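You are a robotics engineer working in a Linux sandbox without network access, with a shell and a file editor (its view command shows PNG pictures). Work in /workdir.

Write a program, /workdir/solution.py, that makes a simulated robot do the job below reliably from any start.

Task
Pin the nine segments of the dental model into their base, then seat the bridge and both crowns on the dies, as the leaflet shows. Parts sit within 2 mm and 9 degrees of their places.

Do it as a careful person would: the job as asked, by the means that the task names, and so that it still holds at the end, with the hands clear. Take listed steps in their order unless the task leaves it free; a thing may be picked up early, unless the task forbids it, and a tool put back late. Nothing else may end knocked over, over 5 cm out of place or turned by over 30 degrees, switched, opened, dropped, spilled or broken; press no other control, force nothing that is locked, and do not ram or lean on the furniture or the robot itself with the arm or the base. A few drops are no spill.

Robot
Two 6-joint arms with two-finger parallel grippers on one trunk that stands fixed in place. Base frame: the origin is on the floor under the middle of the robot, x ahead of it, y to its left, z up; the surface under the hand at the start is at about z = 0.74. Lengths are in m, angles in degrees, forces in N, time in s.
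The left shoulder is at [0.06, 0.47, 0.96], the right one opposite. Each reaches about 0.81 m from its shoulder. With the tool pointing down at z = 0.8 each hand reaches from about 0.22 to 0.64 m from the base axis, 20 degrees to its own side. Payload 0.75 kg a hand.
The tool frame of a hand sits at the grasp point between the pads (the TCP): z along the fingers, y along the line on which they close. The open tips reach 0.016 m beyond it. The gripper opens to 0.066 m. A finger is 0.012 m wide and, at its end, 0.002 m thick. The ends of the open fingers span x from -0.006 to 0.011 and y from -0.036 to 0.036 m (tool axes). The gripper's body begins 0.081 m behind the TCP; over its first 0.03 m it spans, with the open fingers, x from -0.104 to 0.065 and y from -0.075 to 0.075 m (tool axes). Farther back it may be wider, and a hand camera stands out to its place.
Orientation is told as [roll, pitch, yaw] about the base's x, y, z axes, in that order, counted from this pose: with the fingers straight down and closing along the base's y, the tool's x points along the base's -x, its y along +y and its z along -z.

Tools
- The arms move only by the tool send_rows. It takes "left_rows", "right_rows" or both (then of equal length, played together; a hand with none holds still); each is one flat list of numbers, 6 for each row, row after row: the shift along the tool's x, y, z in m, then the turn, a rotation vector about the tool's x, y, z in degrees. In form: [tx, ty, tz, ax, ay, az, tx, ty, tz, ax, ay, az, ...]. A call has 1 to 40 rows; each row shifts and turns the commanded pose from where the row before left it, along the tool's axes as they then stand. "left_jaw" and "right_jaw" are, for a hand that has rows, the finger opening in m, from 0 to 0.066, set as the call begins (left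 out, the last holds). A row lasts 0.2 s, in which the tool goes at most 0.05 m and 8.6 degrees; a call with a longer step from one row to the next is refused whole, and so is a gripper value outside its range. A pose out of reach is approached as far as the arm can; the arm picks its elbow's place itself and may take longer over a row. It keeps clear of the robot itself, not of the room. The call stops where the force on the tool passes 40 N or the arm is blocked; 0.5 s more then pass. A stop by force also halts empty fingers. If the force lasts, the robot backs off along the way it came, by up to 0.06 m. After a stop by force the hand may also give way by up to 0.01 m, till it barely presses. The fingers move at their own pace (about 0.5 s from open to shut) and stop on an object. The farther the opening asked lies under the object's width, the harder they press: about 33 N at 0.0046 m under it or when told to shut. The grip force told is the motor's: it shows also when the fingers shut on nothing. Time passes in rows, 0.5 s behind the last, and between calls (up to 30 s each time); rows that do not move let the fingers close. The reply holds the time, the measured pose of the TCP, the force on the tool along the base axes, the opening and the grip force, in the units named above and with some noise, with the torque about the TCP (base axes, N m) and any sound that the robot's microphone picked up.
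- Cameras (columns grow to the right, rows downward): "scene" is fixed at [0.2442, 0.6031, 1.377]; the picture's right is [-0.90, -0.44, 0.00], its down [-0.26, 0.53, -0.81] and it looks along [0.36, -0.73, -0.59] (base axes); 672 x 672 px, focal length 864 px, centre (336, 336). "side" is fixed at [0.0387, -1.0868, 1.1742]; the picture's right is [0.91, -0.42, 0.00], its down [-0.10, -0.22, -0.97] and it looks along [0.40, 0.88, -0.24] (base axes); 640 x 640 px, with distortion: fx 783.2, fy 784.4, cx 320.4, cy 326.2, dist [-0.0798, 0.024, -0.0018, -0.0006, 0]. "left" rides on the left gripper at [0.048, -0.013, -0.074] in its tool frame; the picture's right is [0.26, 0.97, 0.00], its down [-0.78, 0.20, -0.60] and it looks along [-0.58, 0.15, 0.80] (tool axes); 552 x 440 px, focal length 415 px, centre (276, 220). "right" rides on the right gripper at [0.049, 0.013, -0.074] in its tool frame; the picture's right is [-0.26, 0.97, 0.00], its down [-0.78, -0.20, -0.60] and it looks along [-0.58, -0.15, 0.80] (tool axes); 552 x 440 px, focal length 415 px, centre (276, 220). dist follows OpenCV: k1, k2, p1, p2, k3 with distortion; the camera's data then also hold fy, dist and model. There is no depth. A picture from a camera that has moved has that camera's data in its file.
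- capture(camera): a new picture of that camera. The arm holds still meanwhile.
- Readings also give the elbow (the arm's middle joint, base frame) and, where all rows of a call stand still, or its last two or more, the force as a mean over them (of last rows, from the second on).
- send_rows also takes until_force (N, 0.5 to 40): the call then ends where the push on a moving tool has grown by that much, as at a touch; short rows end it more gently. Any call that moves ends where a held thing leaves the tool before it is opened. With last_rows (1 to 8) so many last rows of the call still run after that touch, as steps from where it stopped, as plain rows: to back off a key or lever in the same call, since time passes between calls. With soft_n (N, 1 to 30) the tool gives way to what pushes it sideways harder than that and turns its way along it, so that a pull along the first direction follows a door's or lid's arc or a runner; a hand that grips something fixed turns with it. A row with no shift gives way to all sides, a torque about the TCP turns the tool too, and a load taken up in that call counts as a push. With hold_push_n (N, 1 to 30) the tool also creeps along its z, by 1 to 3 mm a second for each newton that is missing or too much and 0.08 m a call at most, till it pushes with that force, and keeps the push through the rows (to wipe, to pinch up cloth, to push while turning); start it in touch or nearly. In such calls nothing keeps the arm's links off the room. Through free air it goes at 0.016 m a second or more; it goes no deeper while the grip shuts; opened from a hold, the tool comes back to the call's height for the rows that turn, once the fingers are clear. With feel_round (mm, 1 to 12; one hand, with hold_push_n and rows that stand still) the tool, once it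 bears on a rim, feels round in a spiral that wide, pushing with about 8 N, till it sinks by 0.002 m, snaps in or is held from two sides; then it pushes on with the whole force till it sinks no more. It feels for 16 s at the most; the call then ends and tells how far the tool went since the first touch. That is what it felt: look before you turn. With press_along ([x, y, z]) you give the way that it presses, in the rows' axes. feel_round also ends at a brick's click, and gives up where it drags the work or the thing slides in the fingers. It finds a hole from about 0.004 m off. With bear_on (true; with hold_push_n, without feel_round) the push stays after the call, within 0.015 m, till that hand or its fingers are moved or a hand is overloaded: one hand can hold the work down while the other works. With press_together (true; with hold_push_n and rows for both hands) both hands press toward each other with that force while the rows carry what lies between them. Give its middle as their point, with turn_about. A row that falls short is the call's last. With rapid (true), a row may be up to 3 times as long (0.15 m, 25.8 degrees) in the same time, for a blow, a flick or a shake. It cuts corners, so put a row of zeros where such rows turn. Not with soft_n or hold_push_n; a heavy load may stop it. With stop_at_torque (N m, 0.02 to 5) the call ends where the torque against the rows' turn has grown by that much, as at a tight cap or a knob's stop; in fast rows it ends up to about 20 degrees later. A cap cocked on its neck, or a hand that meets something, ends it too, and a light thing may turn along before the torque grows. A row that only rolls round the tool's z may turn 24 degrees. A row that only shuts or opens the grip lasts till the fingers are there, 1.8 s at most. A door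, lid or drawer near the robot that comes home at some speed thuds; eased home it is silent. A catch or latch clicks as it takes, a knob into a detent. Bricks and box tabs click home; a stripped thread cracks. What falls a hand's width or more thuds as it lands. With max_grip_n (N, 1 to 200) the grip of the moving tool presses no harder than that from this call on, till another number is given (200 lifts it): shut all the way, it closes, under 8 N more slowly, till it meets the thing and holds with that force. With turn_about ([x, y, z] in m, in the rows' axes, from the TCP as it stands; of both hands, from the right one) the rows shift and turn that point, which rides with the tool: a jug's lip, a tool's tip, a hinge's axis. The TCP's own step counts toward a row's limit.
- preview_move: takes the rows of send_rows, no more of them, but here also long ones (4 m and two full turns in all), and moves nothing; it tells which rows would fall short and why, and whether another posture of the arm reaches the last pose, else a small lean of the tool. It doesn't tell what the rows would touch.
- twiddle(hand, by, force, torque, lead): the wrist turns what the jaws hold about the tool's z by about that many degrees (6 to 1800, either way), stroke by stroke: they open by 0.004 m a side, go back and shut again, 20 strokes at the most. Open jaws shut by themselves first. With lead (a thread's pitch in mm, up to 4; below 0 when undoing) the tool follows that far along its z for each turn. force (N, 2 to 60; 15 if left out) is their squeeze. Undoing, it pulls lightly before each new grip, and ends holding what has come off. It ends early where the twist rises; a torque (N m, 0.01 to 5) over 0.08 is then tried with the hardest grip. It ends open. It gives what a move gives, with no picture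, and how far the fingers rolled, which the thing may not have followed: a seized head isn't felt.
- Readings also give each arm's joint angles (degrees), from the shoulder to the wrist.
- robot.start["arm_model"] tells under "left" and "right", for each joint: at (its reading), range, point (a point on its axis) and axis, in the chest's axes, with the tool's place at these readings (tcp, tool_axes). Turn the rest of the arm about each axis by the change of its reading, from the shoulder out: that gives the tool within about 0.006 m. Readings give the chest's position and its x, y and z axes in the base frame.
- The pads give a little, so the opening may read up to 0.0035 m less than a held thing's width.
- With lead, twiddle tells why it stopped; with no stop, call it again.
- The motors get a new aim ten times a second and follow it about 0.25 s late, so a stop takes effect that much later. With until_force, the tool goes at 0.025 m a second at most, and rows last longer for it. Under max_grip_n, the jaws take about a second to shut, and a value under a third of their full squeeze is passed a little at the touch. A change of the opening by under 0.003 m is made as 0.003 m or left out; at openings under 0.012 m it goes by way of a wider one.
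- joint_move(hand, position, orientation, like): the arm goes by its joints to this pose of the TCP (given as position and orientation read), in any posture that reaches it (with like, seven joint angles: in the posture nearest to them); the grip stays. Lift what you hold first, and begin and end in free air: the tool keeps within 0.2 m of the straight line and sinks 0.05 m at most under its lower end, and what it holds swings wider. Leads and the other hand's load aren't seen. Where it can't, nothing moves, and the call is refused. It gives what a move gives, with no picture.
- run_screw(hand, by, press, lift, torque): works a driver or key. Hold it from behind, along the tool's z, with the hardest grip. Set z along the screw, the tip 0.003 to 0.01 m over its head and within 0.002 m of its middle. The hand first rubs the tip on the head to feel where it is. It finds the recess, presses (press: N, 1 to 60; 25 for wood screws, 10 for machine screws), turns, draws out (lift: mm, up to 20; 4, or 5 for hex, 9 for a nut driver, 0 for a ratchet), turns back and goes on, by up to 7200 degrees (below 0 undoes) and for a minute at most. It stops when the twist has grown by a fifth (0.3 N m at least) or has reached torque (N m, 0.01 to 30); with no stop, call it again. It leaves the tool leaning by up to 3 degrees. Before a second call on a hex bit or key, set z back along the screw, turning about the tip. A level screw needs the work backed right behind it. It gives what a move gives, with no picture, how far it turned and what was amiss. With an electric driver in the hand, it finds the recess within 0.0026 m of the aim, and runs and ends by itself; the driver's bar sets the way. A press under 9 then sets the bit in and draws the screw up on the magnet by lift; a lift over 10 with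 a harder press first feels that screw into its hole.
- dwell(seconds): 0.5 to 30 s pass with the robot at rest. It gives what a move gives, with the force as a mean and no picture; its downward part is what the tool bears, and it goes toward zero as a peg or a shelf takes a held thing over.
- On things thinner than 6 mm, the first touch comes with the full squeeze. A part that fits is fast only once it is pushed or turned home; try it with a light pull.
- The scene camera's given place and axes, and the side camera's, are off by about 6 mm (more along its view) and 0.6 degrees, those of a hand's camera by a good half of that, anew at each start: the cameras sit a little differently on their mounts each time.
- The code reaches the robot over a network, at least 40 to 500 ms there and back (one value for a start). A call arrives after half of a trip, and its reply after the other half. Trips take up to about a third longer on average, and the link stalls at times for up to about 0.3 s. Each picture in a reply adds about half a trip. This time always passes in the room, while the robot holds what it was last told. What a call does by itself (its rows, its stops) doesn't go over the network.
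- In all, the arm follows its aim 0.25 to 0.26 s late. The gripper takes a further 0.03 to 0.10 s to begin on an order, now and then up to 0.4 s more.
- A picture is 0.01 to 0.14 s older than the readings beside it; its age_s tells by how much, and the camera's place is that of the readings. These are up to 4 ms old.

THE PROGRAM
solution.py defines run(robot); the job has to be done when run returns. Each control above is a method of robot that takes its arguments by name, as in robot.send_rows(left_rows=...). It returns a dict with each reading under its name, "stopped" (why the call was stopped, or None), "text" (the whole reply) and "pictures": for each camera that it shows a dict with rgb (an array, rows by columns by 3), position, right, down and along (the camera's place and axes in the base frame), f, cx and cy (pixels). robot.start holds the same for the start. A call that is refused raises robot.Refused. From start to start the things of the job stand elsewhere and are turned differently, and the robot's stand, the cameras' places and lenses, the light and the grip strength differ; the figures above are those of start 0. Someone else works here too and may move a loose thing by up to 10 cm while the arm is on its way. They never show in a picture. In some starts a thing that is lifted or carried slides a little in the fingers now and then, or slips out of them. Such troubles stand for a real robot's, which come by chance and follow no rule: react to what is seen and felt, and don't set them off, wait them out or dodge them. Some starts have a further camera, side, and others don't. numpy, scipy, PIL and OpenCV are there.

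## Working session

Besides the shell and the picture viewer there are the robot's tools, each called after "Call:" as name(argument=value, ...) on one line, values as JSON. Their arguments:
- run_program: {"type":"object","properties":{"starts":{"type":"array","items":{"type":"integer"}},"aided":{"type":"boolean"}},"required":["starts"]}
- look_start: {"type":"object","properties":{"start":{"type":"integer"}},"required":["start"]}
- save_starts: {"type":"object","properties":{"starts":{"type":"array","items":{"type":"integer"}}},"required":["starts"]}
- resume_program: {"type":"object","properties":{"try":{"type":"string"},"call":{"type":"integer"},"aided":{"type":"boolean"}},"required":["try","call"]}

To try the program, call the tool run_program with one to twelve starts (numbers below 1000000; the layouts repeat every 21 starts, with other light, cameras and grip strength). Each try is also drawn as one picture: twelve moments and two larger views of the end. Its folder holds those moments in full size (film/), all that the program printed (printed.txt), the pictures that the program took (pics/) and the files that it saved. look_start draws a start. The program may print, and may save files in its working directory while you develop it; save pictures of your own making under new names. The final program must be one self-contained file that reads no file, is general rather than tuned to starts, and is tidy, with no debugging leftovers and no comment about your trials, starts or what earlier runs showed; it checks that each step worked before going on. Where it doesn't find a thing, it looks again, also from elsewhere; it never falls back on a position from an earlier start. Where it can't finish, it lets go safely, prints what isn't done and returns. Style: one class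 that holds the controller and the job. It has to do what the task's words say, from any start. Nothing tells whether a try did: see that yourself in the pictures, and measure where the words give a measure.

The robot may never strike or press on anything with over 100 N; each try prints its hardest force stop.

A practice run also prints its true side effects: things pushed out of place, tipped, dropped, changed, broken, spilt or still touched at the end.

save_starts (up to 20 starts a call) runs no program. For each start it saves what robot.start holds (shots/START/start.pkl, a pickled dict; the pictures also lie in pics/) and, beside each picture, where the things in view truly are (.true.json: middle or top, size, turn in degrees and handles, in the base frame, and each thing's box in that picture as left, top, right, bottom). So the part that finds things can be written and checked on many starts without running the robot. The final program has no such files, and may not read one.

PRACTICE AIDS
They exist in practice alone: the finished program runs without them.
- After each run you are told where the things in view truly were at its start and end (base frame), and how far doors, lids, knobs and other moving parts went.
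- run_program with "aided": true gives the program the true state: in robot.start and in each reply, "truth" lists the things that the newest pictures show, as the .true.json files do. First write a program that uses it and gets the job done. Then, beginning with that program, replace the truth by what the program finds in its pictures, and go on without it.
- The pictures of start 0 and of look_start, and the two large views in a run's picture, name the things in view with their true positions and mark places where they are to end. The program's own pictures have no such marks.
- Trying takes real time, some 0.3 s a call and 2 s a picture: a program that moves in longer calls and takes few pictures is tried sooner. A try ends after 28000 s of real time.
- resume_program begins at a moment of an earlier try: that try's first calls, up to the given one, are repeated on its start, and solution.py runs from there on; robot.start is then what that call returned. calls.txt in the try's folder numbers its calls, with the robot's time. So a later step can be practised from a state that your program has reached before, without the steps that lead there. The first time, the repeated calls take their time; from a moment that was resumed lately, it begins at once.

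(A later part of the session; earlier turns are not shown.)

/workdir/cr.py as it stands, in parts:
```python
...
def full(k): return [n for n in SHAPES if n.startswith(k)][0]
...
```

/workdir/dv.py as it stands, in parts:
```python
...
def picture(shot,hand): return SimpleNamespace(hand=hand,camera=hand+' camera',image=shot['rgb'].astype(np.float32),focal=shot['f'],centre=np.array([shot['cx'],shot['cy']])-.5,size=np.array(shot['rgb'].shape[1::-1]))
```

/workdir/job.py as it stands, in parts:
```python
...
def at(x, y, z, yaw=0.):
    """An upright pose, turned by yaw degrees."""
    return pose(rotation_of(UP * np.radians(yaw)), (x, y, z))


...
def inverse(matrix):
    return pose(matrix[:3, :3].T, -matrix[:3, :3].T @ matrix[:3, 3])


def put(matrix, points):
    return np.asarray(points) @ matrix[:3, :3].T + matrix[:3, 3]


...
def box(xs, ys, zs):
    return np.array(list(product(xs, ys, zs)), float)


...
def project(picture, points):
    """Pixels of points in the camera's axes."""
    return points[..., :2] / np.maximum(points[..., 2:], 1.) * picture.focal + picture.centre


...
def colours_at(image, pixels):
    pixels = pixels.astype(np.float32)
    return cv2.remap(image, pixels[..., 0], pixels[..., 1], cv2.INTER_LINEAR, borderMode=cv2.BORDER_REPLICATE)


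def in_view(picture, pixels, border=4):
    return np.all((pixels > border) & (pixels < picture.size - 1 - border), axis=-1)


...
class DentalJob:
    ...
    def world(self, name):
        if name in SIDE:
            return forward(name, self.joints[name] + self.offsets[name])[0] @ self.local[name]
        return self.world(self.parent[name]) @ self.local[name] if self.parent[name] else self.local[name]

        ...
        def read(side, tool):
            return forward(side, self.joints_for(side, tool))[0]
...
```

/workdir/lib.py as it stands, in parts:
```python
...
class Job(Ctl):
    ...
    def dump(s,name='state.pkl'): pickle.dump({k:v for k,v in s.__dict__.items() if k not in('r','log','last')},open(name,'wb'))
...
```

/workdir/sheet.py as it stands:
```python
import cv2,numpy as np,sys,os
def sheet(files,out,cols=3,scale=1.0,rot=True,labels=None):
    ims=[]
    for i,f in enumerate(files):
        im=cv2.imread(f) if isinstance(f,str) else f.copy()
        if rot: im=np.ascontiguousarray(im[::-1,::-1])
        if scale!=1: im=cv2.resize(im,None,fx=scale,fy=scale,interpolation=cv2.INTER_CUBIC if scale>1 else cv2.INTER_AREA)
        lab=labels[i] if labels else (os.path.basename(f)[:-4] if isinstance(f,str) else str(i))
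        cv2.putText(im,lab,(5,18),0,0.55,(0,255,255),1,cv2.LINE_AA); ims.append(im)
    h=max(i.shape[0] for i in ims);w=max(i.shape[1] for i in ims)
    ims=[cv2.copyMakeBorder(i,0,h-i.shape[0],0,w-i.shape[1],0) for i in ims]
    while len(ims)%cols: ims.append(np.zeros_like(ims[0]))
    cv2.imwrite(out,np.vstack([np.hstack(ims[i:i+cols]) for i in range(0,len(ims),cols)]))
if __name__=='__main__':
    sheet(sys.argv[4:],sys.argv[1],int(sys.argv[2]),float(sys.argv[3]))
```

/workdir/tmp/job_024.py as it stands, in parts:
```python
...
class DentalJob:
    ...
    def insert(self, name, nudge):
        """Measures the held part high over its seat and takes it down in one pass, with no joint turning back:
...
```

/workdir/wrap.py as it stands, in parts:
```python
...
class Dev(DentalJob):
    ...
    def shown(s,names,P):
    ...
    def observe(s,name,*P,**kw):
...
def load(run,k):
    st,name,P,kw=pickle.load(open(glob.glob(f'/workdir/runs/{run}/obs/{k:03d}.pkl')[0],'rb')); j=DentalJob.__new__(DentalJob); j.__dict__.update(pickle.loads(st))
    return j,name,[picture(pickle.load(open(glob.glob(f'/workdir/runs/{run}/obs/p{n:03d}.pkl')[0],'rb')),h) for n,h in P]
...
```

View /workdir/tmp/a.png

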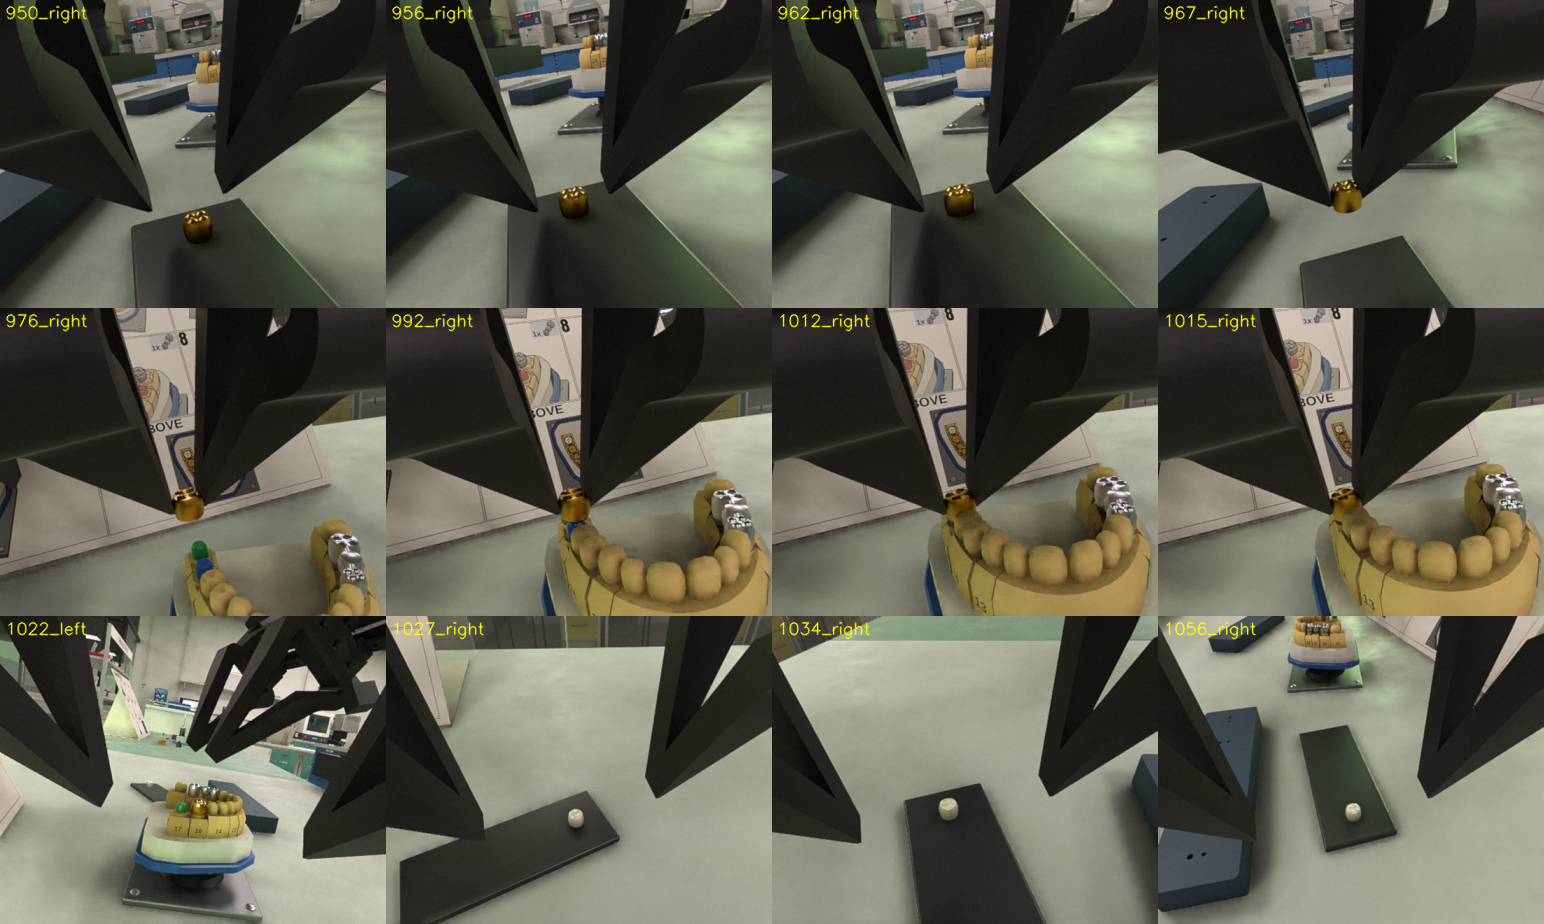

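```bash
cd /workdir && python3 - <<'E'
import cv2,sys
sys.path.insert(0,'.')
from sheet import sheet
d='runs/061_start1006/pics/'
L=[('866_right',180,278),('872_right',97,357),('944_right',272,285),('950_right',283,323),('956_right',268,290),('962_right',267,287),('967_right',268,280),('976_right',268,280),('992_right',268,280),('1012_right',268,275),('1015_right',268,275),('1022_left',283,277)]
ims=[]
for n,x,y in L:
    im=cv2.imread(d+n+'.png'); h=36
    ims.append(cv2.resize(im[y-h:y+h,x-h:x+h],None,fx=5,fy=5,interpolation=cv2.INTER_CUBIC))
sheet(ims,'tmp/a.png',4,1,labels=[l[0] for l in L])
E
```

```text
(no output)
```

View /workdir/tmp/a.png

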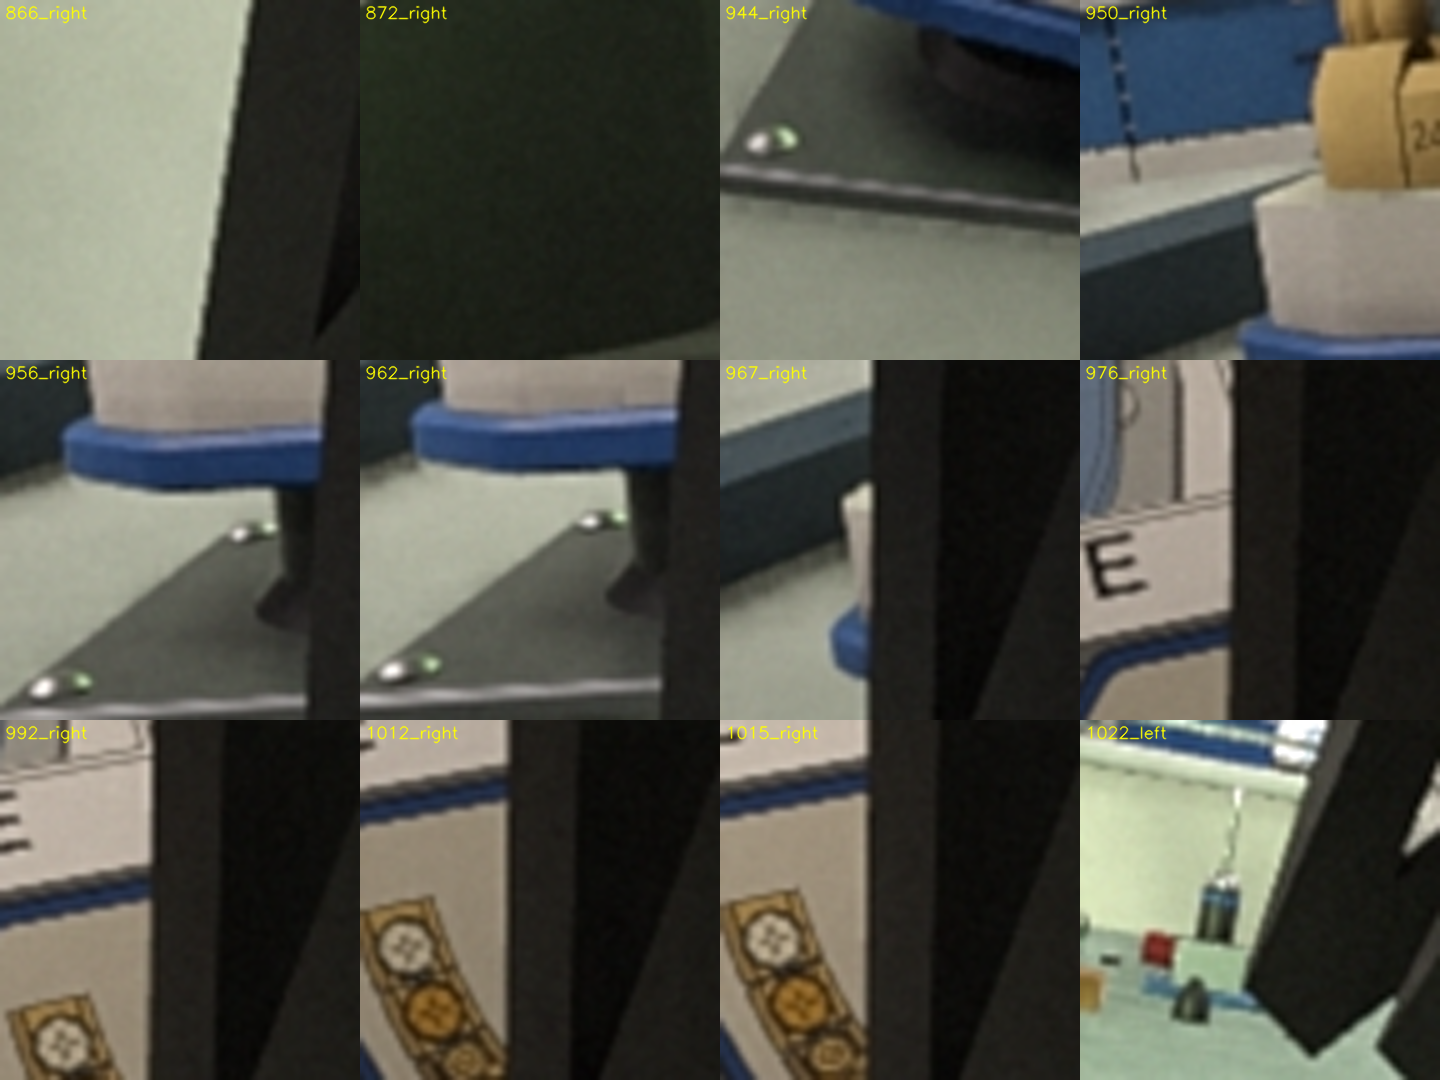

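```bash
cd /workdir && cat sheet.py; python3 - <<'E'
import cv2,sys,json
sys.path.insert(0,'.')
from sheet import sheet
d='runs/061_start1006/pics/'
print(cv2.imread(d+'866_right.png').shape, open(d+'866_right.json').read()[:600])
E
```

```text
import cv2,numpy as np,sys,os
def sheet(files,out,cols=3,scale=1.0,rot=True,labels=None):
    ims=[]
    for i,f in enumerate(files):
        im=cv2.imread(f) if isinstance(f,str) else f.copy()
        if rot: im=np.ascontiguousarray(im[::-1,::-1])
        if scale!=1: im=cv2.resize(im,None,fx=scale,fy=scale,interpolation=cv2.INTER_CUBIC if scale>1 else cv2.INTER_AREA)
        lab=labels[i] if labels else (os.path.basename(f)[:-4] if isinstance(f,str) else str(i))
        cv2.putText(im,lab,(5,18),0,0.55,(0,255,255),1,cv2.LINE_AA); ims.append(im)
    h=max(i.shape[0] for i in ims);w=max(i.shape[1] for i in ims)
    ims=[cv2.copyMakeBorder(i,0,h-i.shape[0],0,w-i.shape[1],0) for i in ims]
    while len(ims)%cols: ims.append(np.zeros_like(ims[0]))
    cv2.imwrite(out,np.vstack([np.hstack(ims[i:i+cols]) for i in range(0,len(ims),cols)]))
if __name__=='__main__':
    sheet(sys.argv[4:],sys.argv[1],int(sys.argv[2]),float(sys.argv[3]))
(440, 552, 3) {"position": [0.4863, -0.3138, 0.9041], "right": [-0.6373, 0.7684, 0.0566], "down": [0.5422, 0.395, 0.7416], "along": [0.5475, 0.5033, -0.6685], "f": 415.4, "cx": 276.0, "cy": 220.0, "age_s": 0.018}
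```

```bash
cd /workdir && python3 - <<'E'
import cv2,sys
sys.path.insert(0,'.')
from sheet import sheet
d='runs/061_start1006/pics/'
L=[('866_right',180,278),('872_right',97,357),('944_right',272,285),('950_right',283,323),('956_right',268,290),('962_right',267,287),('967_right',268,280),('976_right',268,280),('992_right',268,280),('1012_right',268,275),('1015_right',268,275),('1022_left',283,277)]
ims=[]
for n,x,y in L:
    im=cv2.imread(d+n+'.png'); h=36; x,y=551-x,439-y
    ims.append(cv2.resize(im[y-h:y+h,x-h:x+h],None,fx=5,fy=5,interpolation=cv2.INTER_CUBIC))
sheet(ims,'tmp/a.png',4,1,labels=[l[0] for l in L])
E
```

```text
(no output)
```

View /workdir/tmp/a.png

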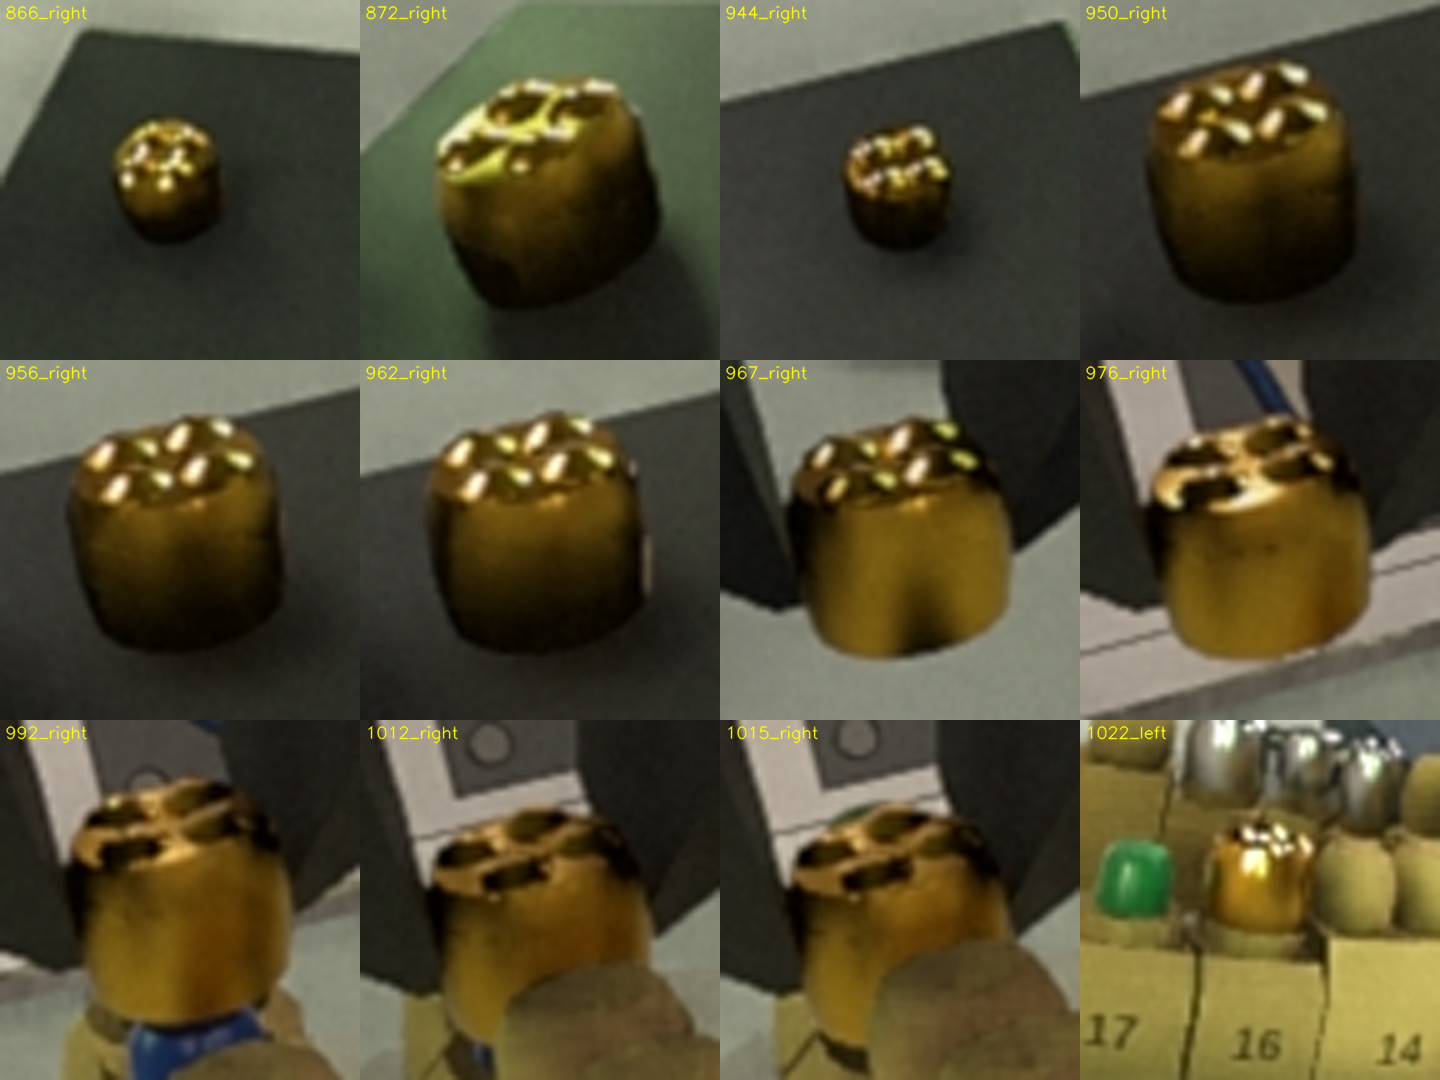

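```bash
cd /workdir && python3 - <<'E'
import cv2,sys
sys.path.insert(0,'.')
from sheet import sheet
d='runs/061_start1006/pics/'
L=[('1062_right',275,320),('1067_right',268,290),('1073_right',268,287),('1078_right',268,280),('1088_right',268,280),('1096_right',268,280),('1113_right',268,275),('993_left',276,277),('1013_left',276,277),('1097_left',276,277),('1114_left',276,277),('1120_left',276,277)]
ims=[]
for n,x,y in L:
    im=cv2.imread(d+n+'.png'); h=45; x,y=551-x,439-y
    ims.append(cv2.resize(im[y-h:y+h,x-h:x+h],None,fx=4,fy=4,interpolation=cv2.INTER_CUBIC))
sheet(ims,'tmp/a.png',4,1,labels=[l[0] for l in L])
E
```

```text
(no output)
```

View /workdir/tmp/a.png

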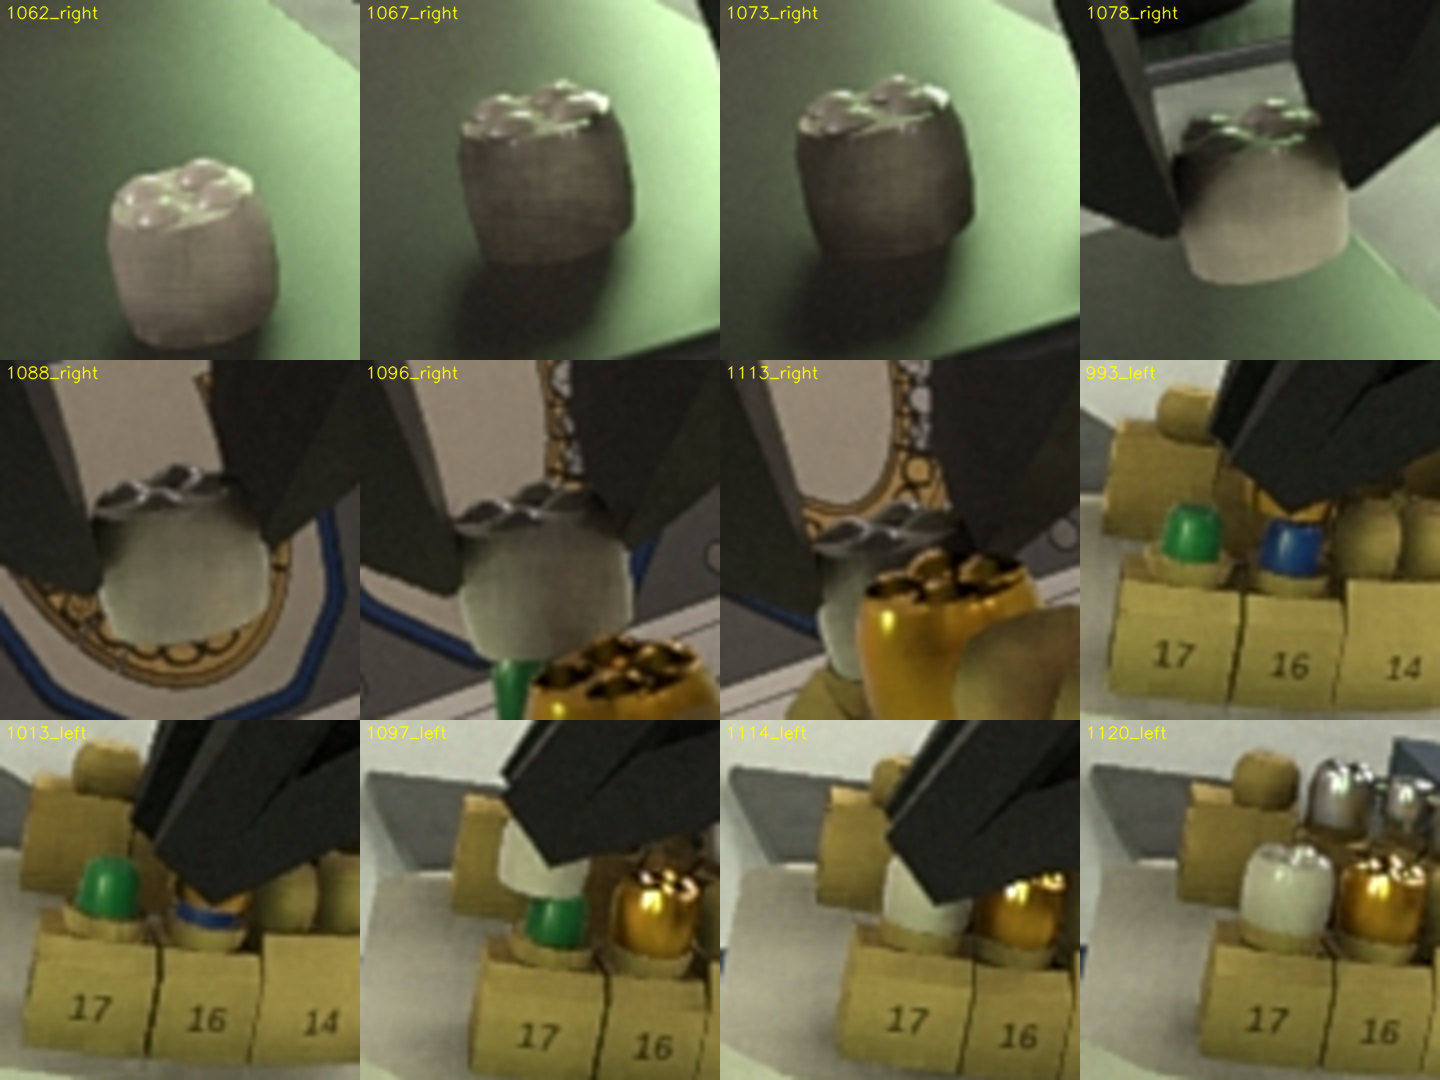

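```bash
cd /workdir
cat wrap.py; nproc; ls runs | grep "^05[4-9]\|^060" | paste -sd' '
```

```text
"""dev wrapper: logs, dumps of every observe, checkpoints"""
import traceback,shutil
from dv import *
class Proxy:
    def __init__(s,robot): s.r=robot; s.n=0; s.start=robot.start; s.Refused=robot.Refused; s.log=[]; s.seen={a:(np.array(b['centre'])*1e3,b['yaw']) for a,b in truth(robot.start.get('truth') or []).items()}; s.now=None
    def __getattr__(s,k):
        def call(**kw):
            s.n+=1; r=getattr(s.r,k)(**kw); s.log.append((s.n,k,kw,{a:b for a,b in r.items() if a not in('pictures',)}))
            odd={a:b for a,b in r.items() if b and not(a in('text','t','pictures','truth','stops so far') or a.startswith(('left','right','chest')))}
            for a,b in truth(r.get('truth') or []).items():
                c=np.array(b['centre'])*1e3; o=s.seen.get(a); s.seen[a]=c,b['yaw']
                if o is not None and a!=s.now and (np.linalg.norm(c-o[0])>3.5 or abs((b['yaw']-o[1]+180)%360-180)>5): print('  ## moved',s.n,a,o,'->',c,b['yaw'],b.get('tilt'))
            if odd: print('  !!',s.n,k,str(odd)[:200])
            if r.get('heard')=='crash': raise RuntimeError('Error: crash heard')
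            return r
        return call
def state(j): return pickle.dumps({k:({a:b for a,b in v.items() if a not in('pictures','arm_model','truth')} if k=='reply' else v) for k,v in j.__dict__.items() if k!='robot'})
class Dev(DentalJob):
    quiet=False
    def capture(s,hand):
        p=super().capture(hand); p.n=s.robot.n; p.all_marks=[]; os.makedirs('obs',exist_ok=True)
        pickle.dump(dict(rgb=p.image.astype(np.uint8),f=p.focal,cx=p.centre[0]+.5,cy=p.centre[1]+.5),open('obs/p%03d.pkl'%p.n,'wb')); return p
    def try_places(s,name,p,places,*a):
        pickle.dump((state(s),name,[(p.n,p.hand)],(places,a)),open('obs/t%03d.pkl'%p.n,'wb')); s.quiet=True; t=time.process_time(); m,F=super().try_places(name,p,places,*a); s.quiet=False
        i=np.argsort(-m)[:4]; print('   tried c%d'%p.n,len(places),'%.0fs'%(time.process_time()-t),[(rest_of(name,F[k]),round(m[k],1)) for k in i],put(F[i[0]],SHAPES[name].middle).round(),'true',s.robot.seen.get(name)); return m,F
    def odd_spots(s,name): print('  ## searching',name,s.robot.n); yield from super().odd_spots(name)
    def lay_down(s,name): print('  ## laying',name,s.robot.n); super().lay_down(name)
    def shown(s,names,P):
        if s.quiet: return super().shown(names,P)
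        tot=0
        for p in P:
            o=s.outline(p,names); tot+=o.weights.sum()
            if len(o.points) and getattr(s,'inside',0): p.all_marks.append((o,*find_edges(p,o.pixels,o.normals,o.tints,2))); np.save('obs/c%03d.npy'%p.n,np.median(o.pixels,0))
        r=super().shown(names,P); s.share=r,tot
        if not getattr(s,'inside',0): print('   shown',names[0].split()[0],'%.2f/%d'%s.share)
        return r
    def move(s,hand,tool,learn=False):
        super().move(hand,tool,learn); e=put(s.world(hand),NIB)-put(tool,NIB); print('    m%d'%s.robot.n,hand[0],e.round(1),'%.1f'%np.degrees(np.linalg.norm(gap(tool,s.world(hand))[3:])))
    def observe(s,name,*P,**kw):
        if s.quiet: return super().observe(name,*P,**kw)
        os.makedirs('obs',exist_ok=True); s.k=getattr(s,'k',0)+1; st=state(s); t=time.process_time()
        cam=P[0].camera; A=inverse(s.world(cam))@s.world(name); s.inside=1; r=super().observe(name,*P,**kw); s.inside=0; e=gap(A,inverse(s.world(cam))@s.world(name))
        pickle.dump((st,name,[(p.n,p.hand) for p in P],kw),open('obs/%03d.pkl'%s.k,'wb'))
        for p in P:
            p.all_marks=p.all_marks[-2:]; cv2.imwrite('obs/d%03d.jpg'%p.n,draw(p),[1,85])
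        print('  o%d c%s %s %s%.2f/%d'%(s.k,'+'.join(str(p.n)+p.hand[0] for p in P),name.split()[0],'' if r else 'FAIL ',*s.share),e[:3].round(1),np.degrees(e[3:]).round(1),'%.1fs'%(time.process_time()-t),file=s.out,flush=True)
        return r
    def checkpoint(s,tag):
        open('ck_%s.pkl'%tag,'wb').write(state(s)); print('==',tag,'call',s.robot.n,'t',s.reply['t'])
    def fit(s,name,*a,**kw):
        s.checkpoint(name.split()[0]); s.robot.now=name; return super().fit(name,*a,**kw)
    def turn_support(s,name): print('  ## turning',name,s.robot.n); super().turn_support(name)
    def press(s,name): print('  ## pressing',name,s.robot.n); super().press(name)
    def command_joints(s,hand,joints):
        super().command_joints(hand,joints)
        if 'leaflet' in s.robot.seen:
            c,yaw=s.robot.seen['leaflet']; P=put(inverse(at(c[0],c[1],740,yaw)),cloud(whole_hand(s.world(hand),s.opening(hand)),5))
            d=np.maximum((P[:,2]*193-(P[:,1]+96.5)*265)/328,np.abs(P[:,0])-210).min()
            if d<min(12,getattr(s,'least',99)-2): s.least=d; print('  ## leaflet %.0f at'%d,s.robot.n,hand)
    @property
    def out(s): return sys.stdout
def go(robot,cls=Dev,resume=None,main=None):
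    R=Proxy(robot); shutil.copy('/workdir/job.py','job_used.py')
    if resume:
        j=cls.__new__(cls); j.__dict__.update(pickle.load(open(resume[0],'rb'))); j.robot=R; R.n=resume[1]
    else: j=cls(R)
    real=sys.stdout; sys.stdout=open('full.txt','w',1)
    try: (main or cls.run)(j)
    except Exception: traceback.print_exc(file=sys.stdout)
    sys.stdout=real; pickle.dump(R.log,open('calls.pkl','wb')); open('ck_end.pkl','wb').write(state(j))
    print(open('full.txt').readlines()[-1][-120:].strip(),'cpu %.0f'%time.process_time())
def load(run,k):
    st,name,P,kw=pickle.load(open(glob.glob(f'/workdir/runs/{run}/obs/{k:03d}.pkl')[0],'rb')); j=DentalJob.__new__(DentalJob); j.__dict__.update(pickle.loads(st))
    return j,name,[picture(pickle.load(open(glob.glob(f'/workdir/runs/{run}/obs/p{n:03d}.pkl')[0],'rb')),h) for n,h in P]
def go_on(robot,run,tag='end',count=1,cls=Dev,before=None):
    """resume at a checkpoint of a run and fit the next parts"""
    d=f'/workdir/runs/{run}'
    n=int(open(d+'/calls.txt').readlines()[-1].split()[0]) if tag=='end' else int([l for l in open(d+'/full.txt') if l.startswith('== '+tag+' ')][0].split()[3])
    def main(j):
        j.__dict__.setdefault('hand','right'); j.__dict__.setdefault('mishaps',0); j.__dict__.setdefault('turned',set()); j.k=0
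        if before: before(j)
        for name in [p for p in PARTS if p not in j.done][:count]:
            j.fit(name); j.assume(name,'base',PARTS[name].seat,IN_SEAT); j.done.add(name)
        print('resumed parts done')
    go(robot,cls,(f'{d}/ck_{tag}.pkl',n),main)
class Dropper(Dev):
    """drops each part once at a random spot"""
    chance,hunt,budget={},.1,900
    def note(s,reply):
        super().note(reply)
        if s.robot.n>getattr(s,'began',0)+s.budget: raise RuntimeError('Error: over budget')
    def fit(s,name):
        s.rng=np.random.default_rng(int(s.reply['t']*10)); s.todrop=s.rng.random()<s.chance.get(name[:3],0); s.began=s.robot.n
        try: super().fit(name)
        except Trouble as t: print('## FAILED',t); raise
    def pass_over(s,name,tk): print('  ## passing',name,s.robot.n); super().pass_over(name,tk)
    def carry_on(s,name,stuck):
        if not s.todrop: return super().carry_on(name,stuck)
        s.todrop=False; h=s.hand; P=s.obstacles(name)
        while 1:
            p=np.r_[s.rng.uniform(280,560),SIDE[h]*s.rng.uniform(-60,450),BENCH+s.rng.uniform(25,50)]
            T=pose(aimed(s.rng.uniform(0,360),s.rng.uniform(-15,70)),p)
            if np.linalg.norm((P-p)[:,:2],axis=1).min()>45 and s.strain(h,[T,raised(T,60)])<3 and s.has_room(T,40,P): break
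        s.travel(h,T); s.set_jaws(h,s.opening(h)+20); s.lift(h,50); s.travel(h,s.looking_at(h,p*[1,1,0]+BENCH*UP,bearing(h,p),-5,330),66); s.capture(h)
        c=s.robot.seen[name][0]; print('  ## dropped',s.robot.n,p.round(),c)
        if s.rng.random()<s.hunt or c[2]>760: s.assume(name,PARTS[name].support,PARTS[name].slot,IN_SLOT)
        else: s.assume_lying(name,at(c[0]+s.rng.normal()*6,c[1]+s.rng.normal()*6,BENCH)@rests(name)[0],10,30)
        s.checkpoint('lost'+name.split()[0])
class Some(Dropper):
    """fits only some parts, and goes on after a failure"""
    parts,budget=('pur','bar','blu','red','gre','sil','gol','whi'),700
    def run(s):
        s.prepare()
        for name in PARTS:
            if name[:3] not in s.parts: continue
            try: s.fit(name); s.assume(name,'base',PARTS[name].seat,IN_SEAT); s.done.add(name)
            except (Trouble,RuntimeError) as t:
                print('## gave up',name,t); s.began=s.robot.n
                for h in SIDE:
                    try: s.withdraw(h)
                    except Trouble as t: print('## withdraw',t)
                if s.parent[name] in SIDE: s.assume(name,PARTS[name].support,PARTS[name].slot,IN_SLOT)
            print('## end',name,s.robot.n,s.robot.seen.get(name))
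        print('done',len(s.done))
class Mover(Some):
    """puts each part of the tile down somewhere near, as it stood, and forgets about it"""
    parts=('pur','blu','red','gre','sil','gol','whi')
    def carry_on(s,name,stuck):
        if not s.todrop: return Dev.carry_on(s,name,stuck)
        s.todrop=False; h=s.hand; T0=s.world('tile')@PARTS[name].slot; others=s.things(without=[name,'tile']); P=s.obstacles(name)
        for k in range(9999):
            a=s.rng.uniform(0,6.28); T=at(*s.rng.uniform(12,100)*np.array([np.cos(a),np.sin(a),0]))@T0; pts=put(T,SHAPES[name].points[::7])
            on=covers(TILE,put(inverse(s.world('tile')),pts))
            if not on.all():
                if s.rng.random()<.85 or clearance([(s.world('tile'),TILE)],pts-6*UP)<6: continue
                T=raised(T,-6)
            tool=T@inverse(s.local[name])
            if clearance(others,pts)>12 and T[0,3]<630 and s.strain(h,[tool,raised(tool,40)])<5 and s.has_room(raised(tool,1),24,P): break
        s.travel(h,raised(tool,20))
        for z in (8,3,1): s.move(h,raised(tool,z),learn=True)
        s.set_jaws(h,s.opening(h)+14); s.lift(h,50); s.capture(h)
        print('  ## dropped',s.robot.n,T0[:3,3].round(),s.robot.seen[name][0]); s.assume(name,'tile',PARTS[name].slot,IN_SLOT); s.lifted.discard(name)
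2
054_start30 054_start31 054_start32 054_start33 054_start34 054_start35 054_start36 054_start37 054_start38 054_start39 055_start101 055_start102 055_start103 055_start104 056_start105 056_start106 056_start107 056_start108 056_start109 056_start110 056_start111 056_start112 056_start113 056_start114 056_start115 056_start116 057_start117 057_start118 057_start119 057_start120 058_start14 058_start17 058_start22 058_start29 058_start6 058_start9 059_start121 059_start122 059_start123 059_start124 060_start122 060_start123 060_start125 060_start126
```

```bash
cd /workdir && cat > cusp_data.py <<'E'
from wrap import *
import sys
out=[]
for d in sorted(glob.glob('runs/05[468]_*'))[int(sys.argv[1])::2]:
    run=os.path.basename(d); last={}
    for f in sorted(glob.glob(d+'/obs/[0-9]*.pkl')):
        k=int(os.path.basename(f)[:-4]); st,name,P,kw=pickle.load(open(f,'rb'))
        if name in('tile','gold crown','white crown'): last.setdefault((name,tuple(P)),[]).append(k)
    for (name,P),ks in last.items():
        best=None
        for k in ks[:3]:
            j,name,Ps=load(run,k); r=j.observe(name,*Ps,least=.2)
            if best is None or r>best[0]+.08: best=r,j,Ps
        r,j,Ps=best
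        if r<.3: continue
        for c in ('gold crown','white crown'):
            if c==name or name=='tile' and j.parent.get(c)=='tile':
                for p,(n,h) in zip(Ps,P):
                    V=inverse(j.world(p.camera))@j.world(c); px=project(p,V[:3,3])
                    if V[2,3]<330 and in_view(p,px,25):
                        out.append(dict(run=run,n=n,hand=h,name=c,parent=j.parent[c],V=V,share=r,own=j.shown([c],[p]),yaw=np.degrees(np.arctan2(j.world(c)[1,0],j.world(c)[0,0]))))
    print(run,len(out),flush=True)
pickle.dump(out,open('tmp/cusp%s.pkl'%sys.argv[1],'wb'))
E
export OMP_NUM_THREADS=1 OPENBLAS_NUM_THREADS=1; (python3 cusp_data.py 0 > tmp/c0.log 2>&1 & python3 cusp_data.py 1 > tmp/c1.log 2>&1; wait); tail -2 tmp/c0.log tmp/c1.log
```

```text
tail: option used in invalid context -- 2
```

```bash
cd /workdir && tail -n2 tmp/c0.log; tail -n2 tmp/c1.log; cat > cusp_lib.py <<'E'
from wrap import *
from sheet import sheet
D=pickle.load(open('tmp/cusp0.pkl','rb'))+pickle.load(open('tmp/cusp1.pkl','rb'))
def pic(r): return picture(pickle.load(open(f"runs/{r['run']}/obs/p{r['n']:03d}.pkl",'rb')),r['hand'])
for r in D:
    eye=inverse(r['V'])[:3,3]; r['dist']=np.linalg.norm(eye); r['el']=np.degrees(np.arcsin(eye[2]/r['dist'])); r['az']=np.degrees(np.arctan2(eye[1],eye[0]))
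def flat(r,z=7.9,half=6,n=160):
    p=pic(r); g=np.linspace(-half,half,n); x,y=np.meshgrid(g,-g)
    return colours_at(p.image,project(p,put(r['V'],np.dstack([x,y,np.full(x.shape,z)]))))
E
python3 - <<'E'
from cusp_lib import *
import collections
C=collections.defaultdict(list)
for r in D: C[(r['parent'],r['hand'],int(r['dist']//40*40))].append(r['el'])
for k in sorted(C,key=str): print(k,len(C[k]),np.percentile(C[k],[0,50,100]).round())
S=sorted([r for r in D if r['parent']=='tile' and r['el']>33],key=lambda r:r['dist']/np.sin(np.radians(r['el'])))
S=[r for r in S if r['name'][0]=='g'][:16]+[r for r in S if r['name'][0]=='w'][:16]
sheet([flat(r)[...,::-1].astype(np.uint8) for r in S],'tmp/a.png',8,1,rot=False,labels=['%d %d %d'%(r['dist'],r['el'],r['az']) for r in S])
E
```

```text
058_start22 465
058_start6 495
058_start29 458
058_start9 499
('base', 'left', 160) 17 [18. 19. 21.]
('base', 'left', 200) 40 [17. 19. 27.]
('base', 'left', 280) 4 [30. 33. 33.]
('right', 'left', 160) 49 [10. 17. 21.]
('right', 'left', 200) 133 [10. 18. 28.]
('right', 'left', 240) 2 [25. 25. 26.]
('right', 'left', 280) 4 [28. 29. 29.]
('right', 'right', 80) 251 [20. 31. 36.]
('tile', 'right', 120) 28 [29. 35. 41.]
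('tile', 'right', 160) 76 [41. 52. 54.]
('tile', 'right', 200) 45 [46. 49. 52.]
('tile', 'right', 80) 340 [19. 32. 47.]
(None, 'right', 160) 1 [66. 66. 66.]
(None, 'right', 80) 4 [20. 22. 29.]
```

View /workdir/tmp/a.png

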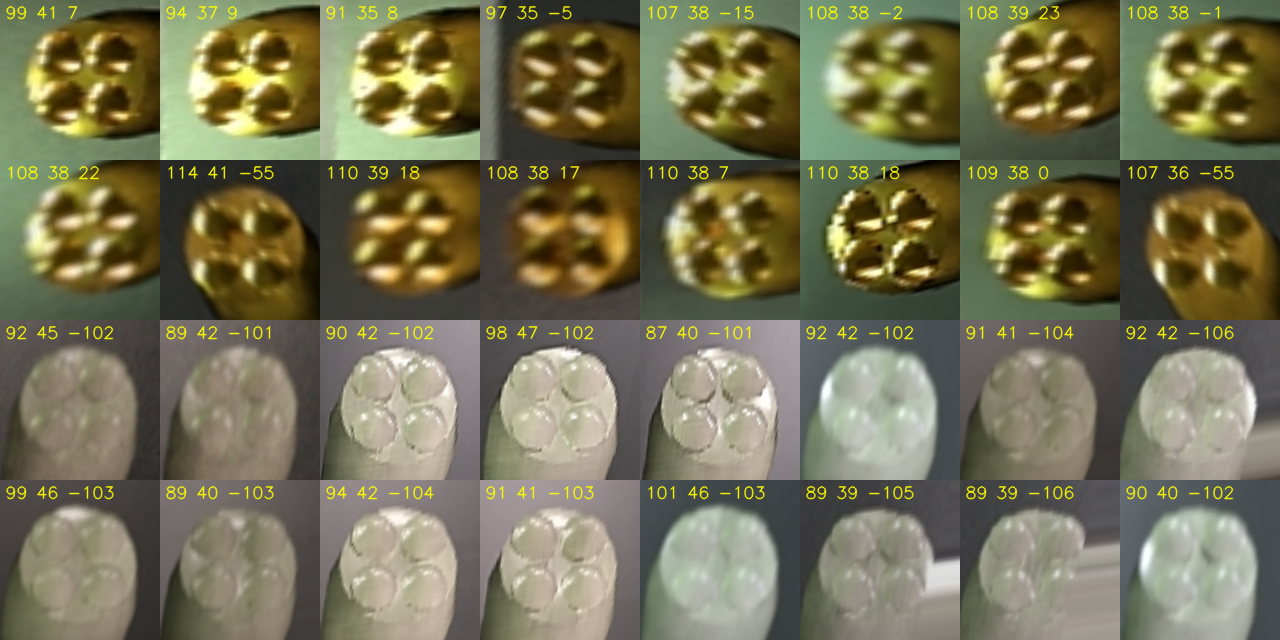

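```bash
cd /workdir && cat >> cusp_lib.py <<'E'
def likeness(p,V,a=1.8,rad=1.5,z=7.9,blur=2.5,step_=.3,soft=None,lo=0):
    turns=np.arange(-45,45); g=np.arange(-rad,rad+.01,step_); patch=box(g,g,[0]); patch=patch[np.linalg.norm(patch,axis=1)<=rad]
    cusps=np.array([put(at(0,0,z,t),box((-a,a),(-a,a),[0])) for t in turns])
    L=np.log(p.image+10)
    if lo: L=cv2.GaussianBlur(L,(0,0),lo)
    if blur: L=L-cv2.GaussianBlur(L,(0,0),blur)
    px=project(p,put(V,cusps[:,:,None]+patch)); v=colours_at(L,px.reshape(360,-1,2)).reshape(90,4,-1,3)
    v=v-v.mean(2,keepdims=True); v=v.reshape(90,4,-1)
    if soft: v=np.tanh(v/(soft*v.std()))
    v=v/np.linalg.norm(v,axis=2,keepdims=True)
    return ((v.sum(1)**2).sum(1)-4)/12
def group(r):
    if r['parent']=='tile': return 'tile-near' if r['dist']<140 else 'tile-far'
    if r['parent']=='right': return 'held' if r['hand']=='right' else 'heldwatch'
    return 'seat' if r['parent']=='base' else 'other'
def report(fn,groups=('tile-near','tile-far','held','heldwatch','seat')):
    for g in groups:
        for c in 'gw':
            R=[r for r in D if group(r)==g and r['name'][0]==c]; S=[fn(r) for r in R]
            e=np.array([s.argmax()-45 for s in S]); pk=np.array([s.max() for s in S]); con=np.array([s.max()-np.median(s) for s in S])
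            print('%-10s %s n%3d  med %.1f mad %.1f  >5: %.2f >9: %.2f  peak'%(g,c,len(R),np.median(e),np.median(abs(e-np.median(e))),np.mean(abs(e)>5),np.mean(abs(e)>9)),np.percentile(pk,[5,50]).round(2),'bad peaks',np.sort(pk[abs(e)>7])[-4:].round(2))
def small(r):
    if 'p' not in r:
        p=pic(r); c=project(p,r['V'][:3,3]).astype(int); x,y=np.clip(c,60,p.size-60); p.image=p.image[y-60:y+60,x-60:x+60].copy(); p.centre=p.centre-[x-60,y-60]; r['p']=p
    return r['p']
E
python3 - <<'E'
from cusp_lib import *
report(lambda r: likeness(small(r),r['V']))
E
```

```text
tile-near  g n193  med 0.0 mad 0.0  >5: 0.01 >9: 0.00  peak [0.6  0.88] bad peaks []
tile-near  w n175  med 0.0 mad 0.0  >5: 0.02 >9: 0.02  peak [0.24 0.59] bad peaks [0.1  0.19 0.43]
tile-far   g n 61  med 0.0 mad 0.0  >5: 0.02 >9: 0.02  peak [0.7  0.84] bad peaks [0.27]
tile-far   w n 60  med 0.0 mad 1.0  >5: 0.05 >9: 0.02  peak [0.   0.33] bad peaks [0.1]
held       g n125  med -1.0 mad 1.0  >5: 0.02 >9: 0.02  peak [0.28 0.74] bad peaks [0.18 0.21]
held       w n126  med 0.0 mad 1.0  >5: 0.02 >9: 0.02  peak [0.14 0.68] bad peaks [-0.04  0.01]
heldwatch  g n 90  med -14.0 mad 18.5  >5: 0.97 >9: 0.89  peak [0.02 0.21] bad peaks [0.51 0.54 0.6  0.74]
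heldwatch  w n 98  med -5.0 mad 19.0  >5: 0.95 >9: 0.85  peak [-0.1   0.16] bad peaks [0.64 0.69 0.72 0.8 ]
seat       g n 33  med -1.0 mad 3.0  >5: 0.39 >9: 0.33  peak [0.08 0.82] bad peaks [0.43 0.47 0.61 0.63]
seat       w n 28  med 1.0 mad 3.0  >5: 0.25 >9: 0.04  peak [0.32 0.66] bad peaks [0.39]
```

```bash
cd /workdir && python3 - <<'E'
from cusp_lib import *
R=[r for r in D if group(r) in('tile-near','tile-far','held')]
W=np.array([r['name'][0]=='w' for r in R])
def ev(**kw):
    S=[likeness(small(r),r['V'],**kw) for r in R]; e=np.array([s.argmax()-45 for s in S]); pk=np.array([s.max() for s in S])
    bad=abs(e)>6
    print(kw,'bad %d'%bad.sum(),'badpk',np.sort(pk[bad])[-5:].round(2),'cover>.3 w %.2f g %.2f'%(np.mean(pk[W]>.3),np.mean(pk[~W]>.3)),'rms %.2f'%np.sqrt(np.mean(e[~bad&(pk>.3)]**2.)),flush=True)
    return e,pk
ev()
for k,vs in dict(a=(1.7,1.9),rad=(1.2,1.35,1.7),z=(7.6,8.2),blur=(0,1.2,1.8,4),soft=(1,2),lo=(.6,)).items():
    for v in vs: ev(**{k:v})
E
```

```text
{} bad 11 badpk [0.18 0.19 0.21 0.27 0.43] cover>.3 w 0.83 g 0.97 rms 1.00
{'a': 1.7} bad 41 badpk [0.2  0.22 0.23 0.24 0.28] cover>.3 w 0.61 g 0.94 rms 1.09
{'a': 1.9} bad 8 badpk [0.17 0.21 0.24 0.44 0.47] cover>.3 w 0.87 g 0.98 rms 1.04
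{'rad': 1.2} bad 20 badpk [0.31 0.32 0.55 0.6  0.63] cover>.3 w 0.88 g 0.97 rms 1.06
{'rad': 1.35} bad 20 badpk [0.23 0.26 0.31 0.5  0.53] cover>.3 w 0.84 g 0.97 rms 1.11
{'rad': 1.7} bad 20 badpk [0.14 0.15 0.17 0.18 0.23] cover>.3 w 0.76 g 0.97 rms 1.02
{'z': 7.6} bad 19 badpk [0.24 0.26 0.27 0.27 0.43] cover>.3 w 0.76 g 0.95 rms 1.08
{'z': 8.2} bad 12 badpk [0.21 0.21 0.26 0.31 0.44] cover>.3 w 0.80 g 0.99 rms 1.22
{'blur': 0} bad 9 badpk [0.16 0.19 0.25 0.36 0.54] cover>.3 w 0.93 g 0.98 rms 1.02
{'blur': 1.2} bad 19 badpk [0.22 0.22 0.38 0.5  0.53] cover>.3 w 0.84 g 0.97 rms 0.98
{'blur': 1.8} bad 14 badpk [0.2  0.2  0.25 0.47 0.48] cover>.3 w 0.83 g 0.97 rms 0.97
{'blur': 4} bad 13 badpk [0.15 0.21 0.22 0.27 0.35] cover>.3 w 0.82 g 0.97 rms 1.03
{'soft': 1} bad 14 badpk [0.2  0.21 0.21 0.24 0.3 ] cover>.3 w 0.83 g 0.97 rms 1.03
{'soft': 2} bad 13 badpk [0.19 0.2  0.26 0.3  0.39] cover>.3 w 0.83 g 0.97 rms 0.99
{'lo': 0.6} bad 13 badpk [0.2  0.21 0.23 0.24 0.33] cover>.3 w 0.82 g 0.98 rms 1.11
```

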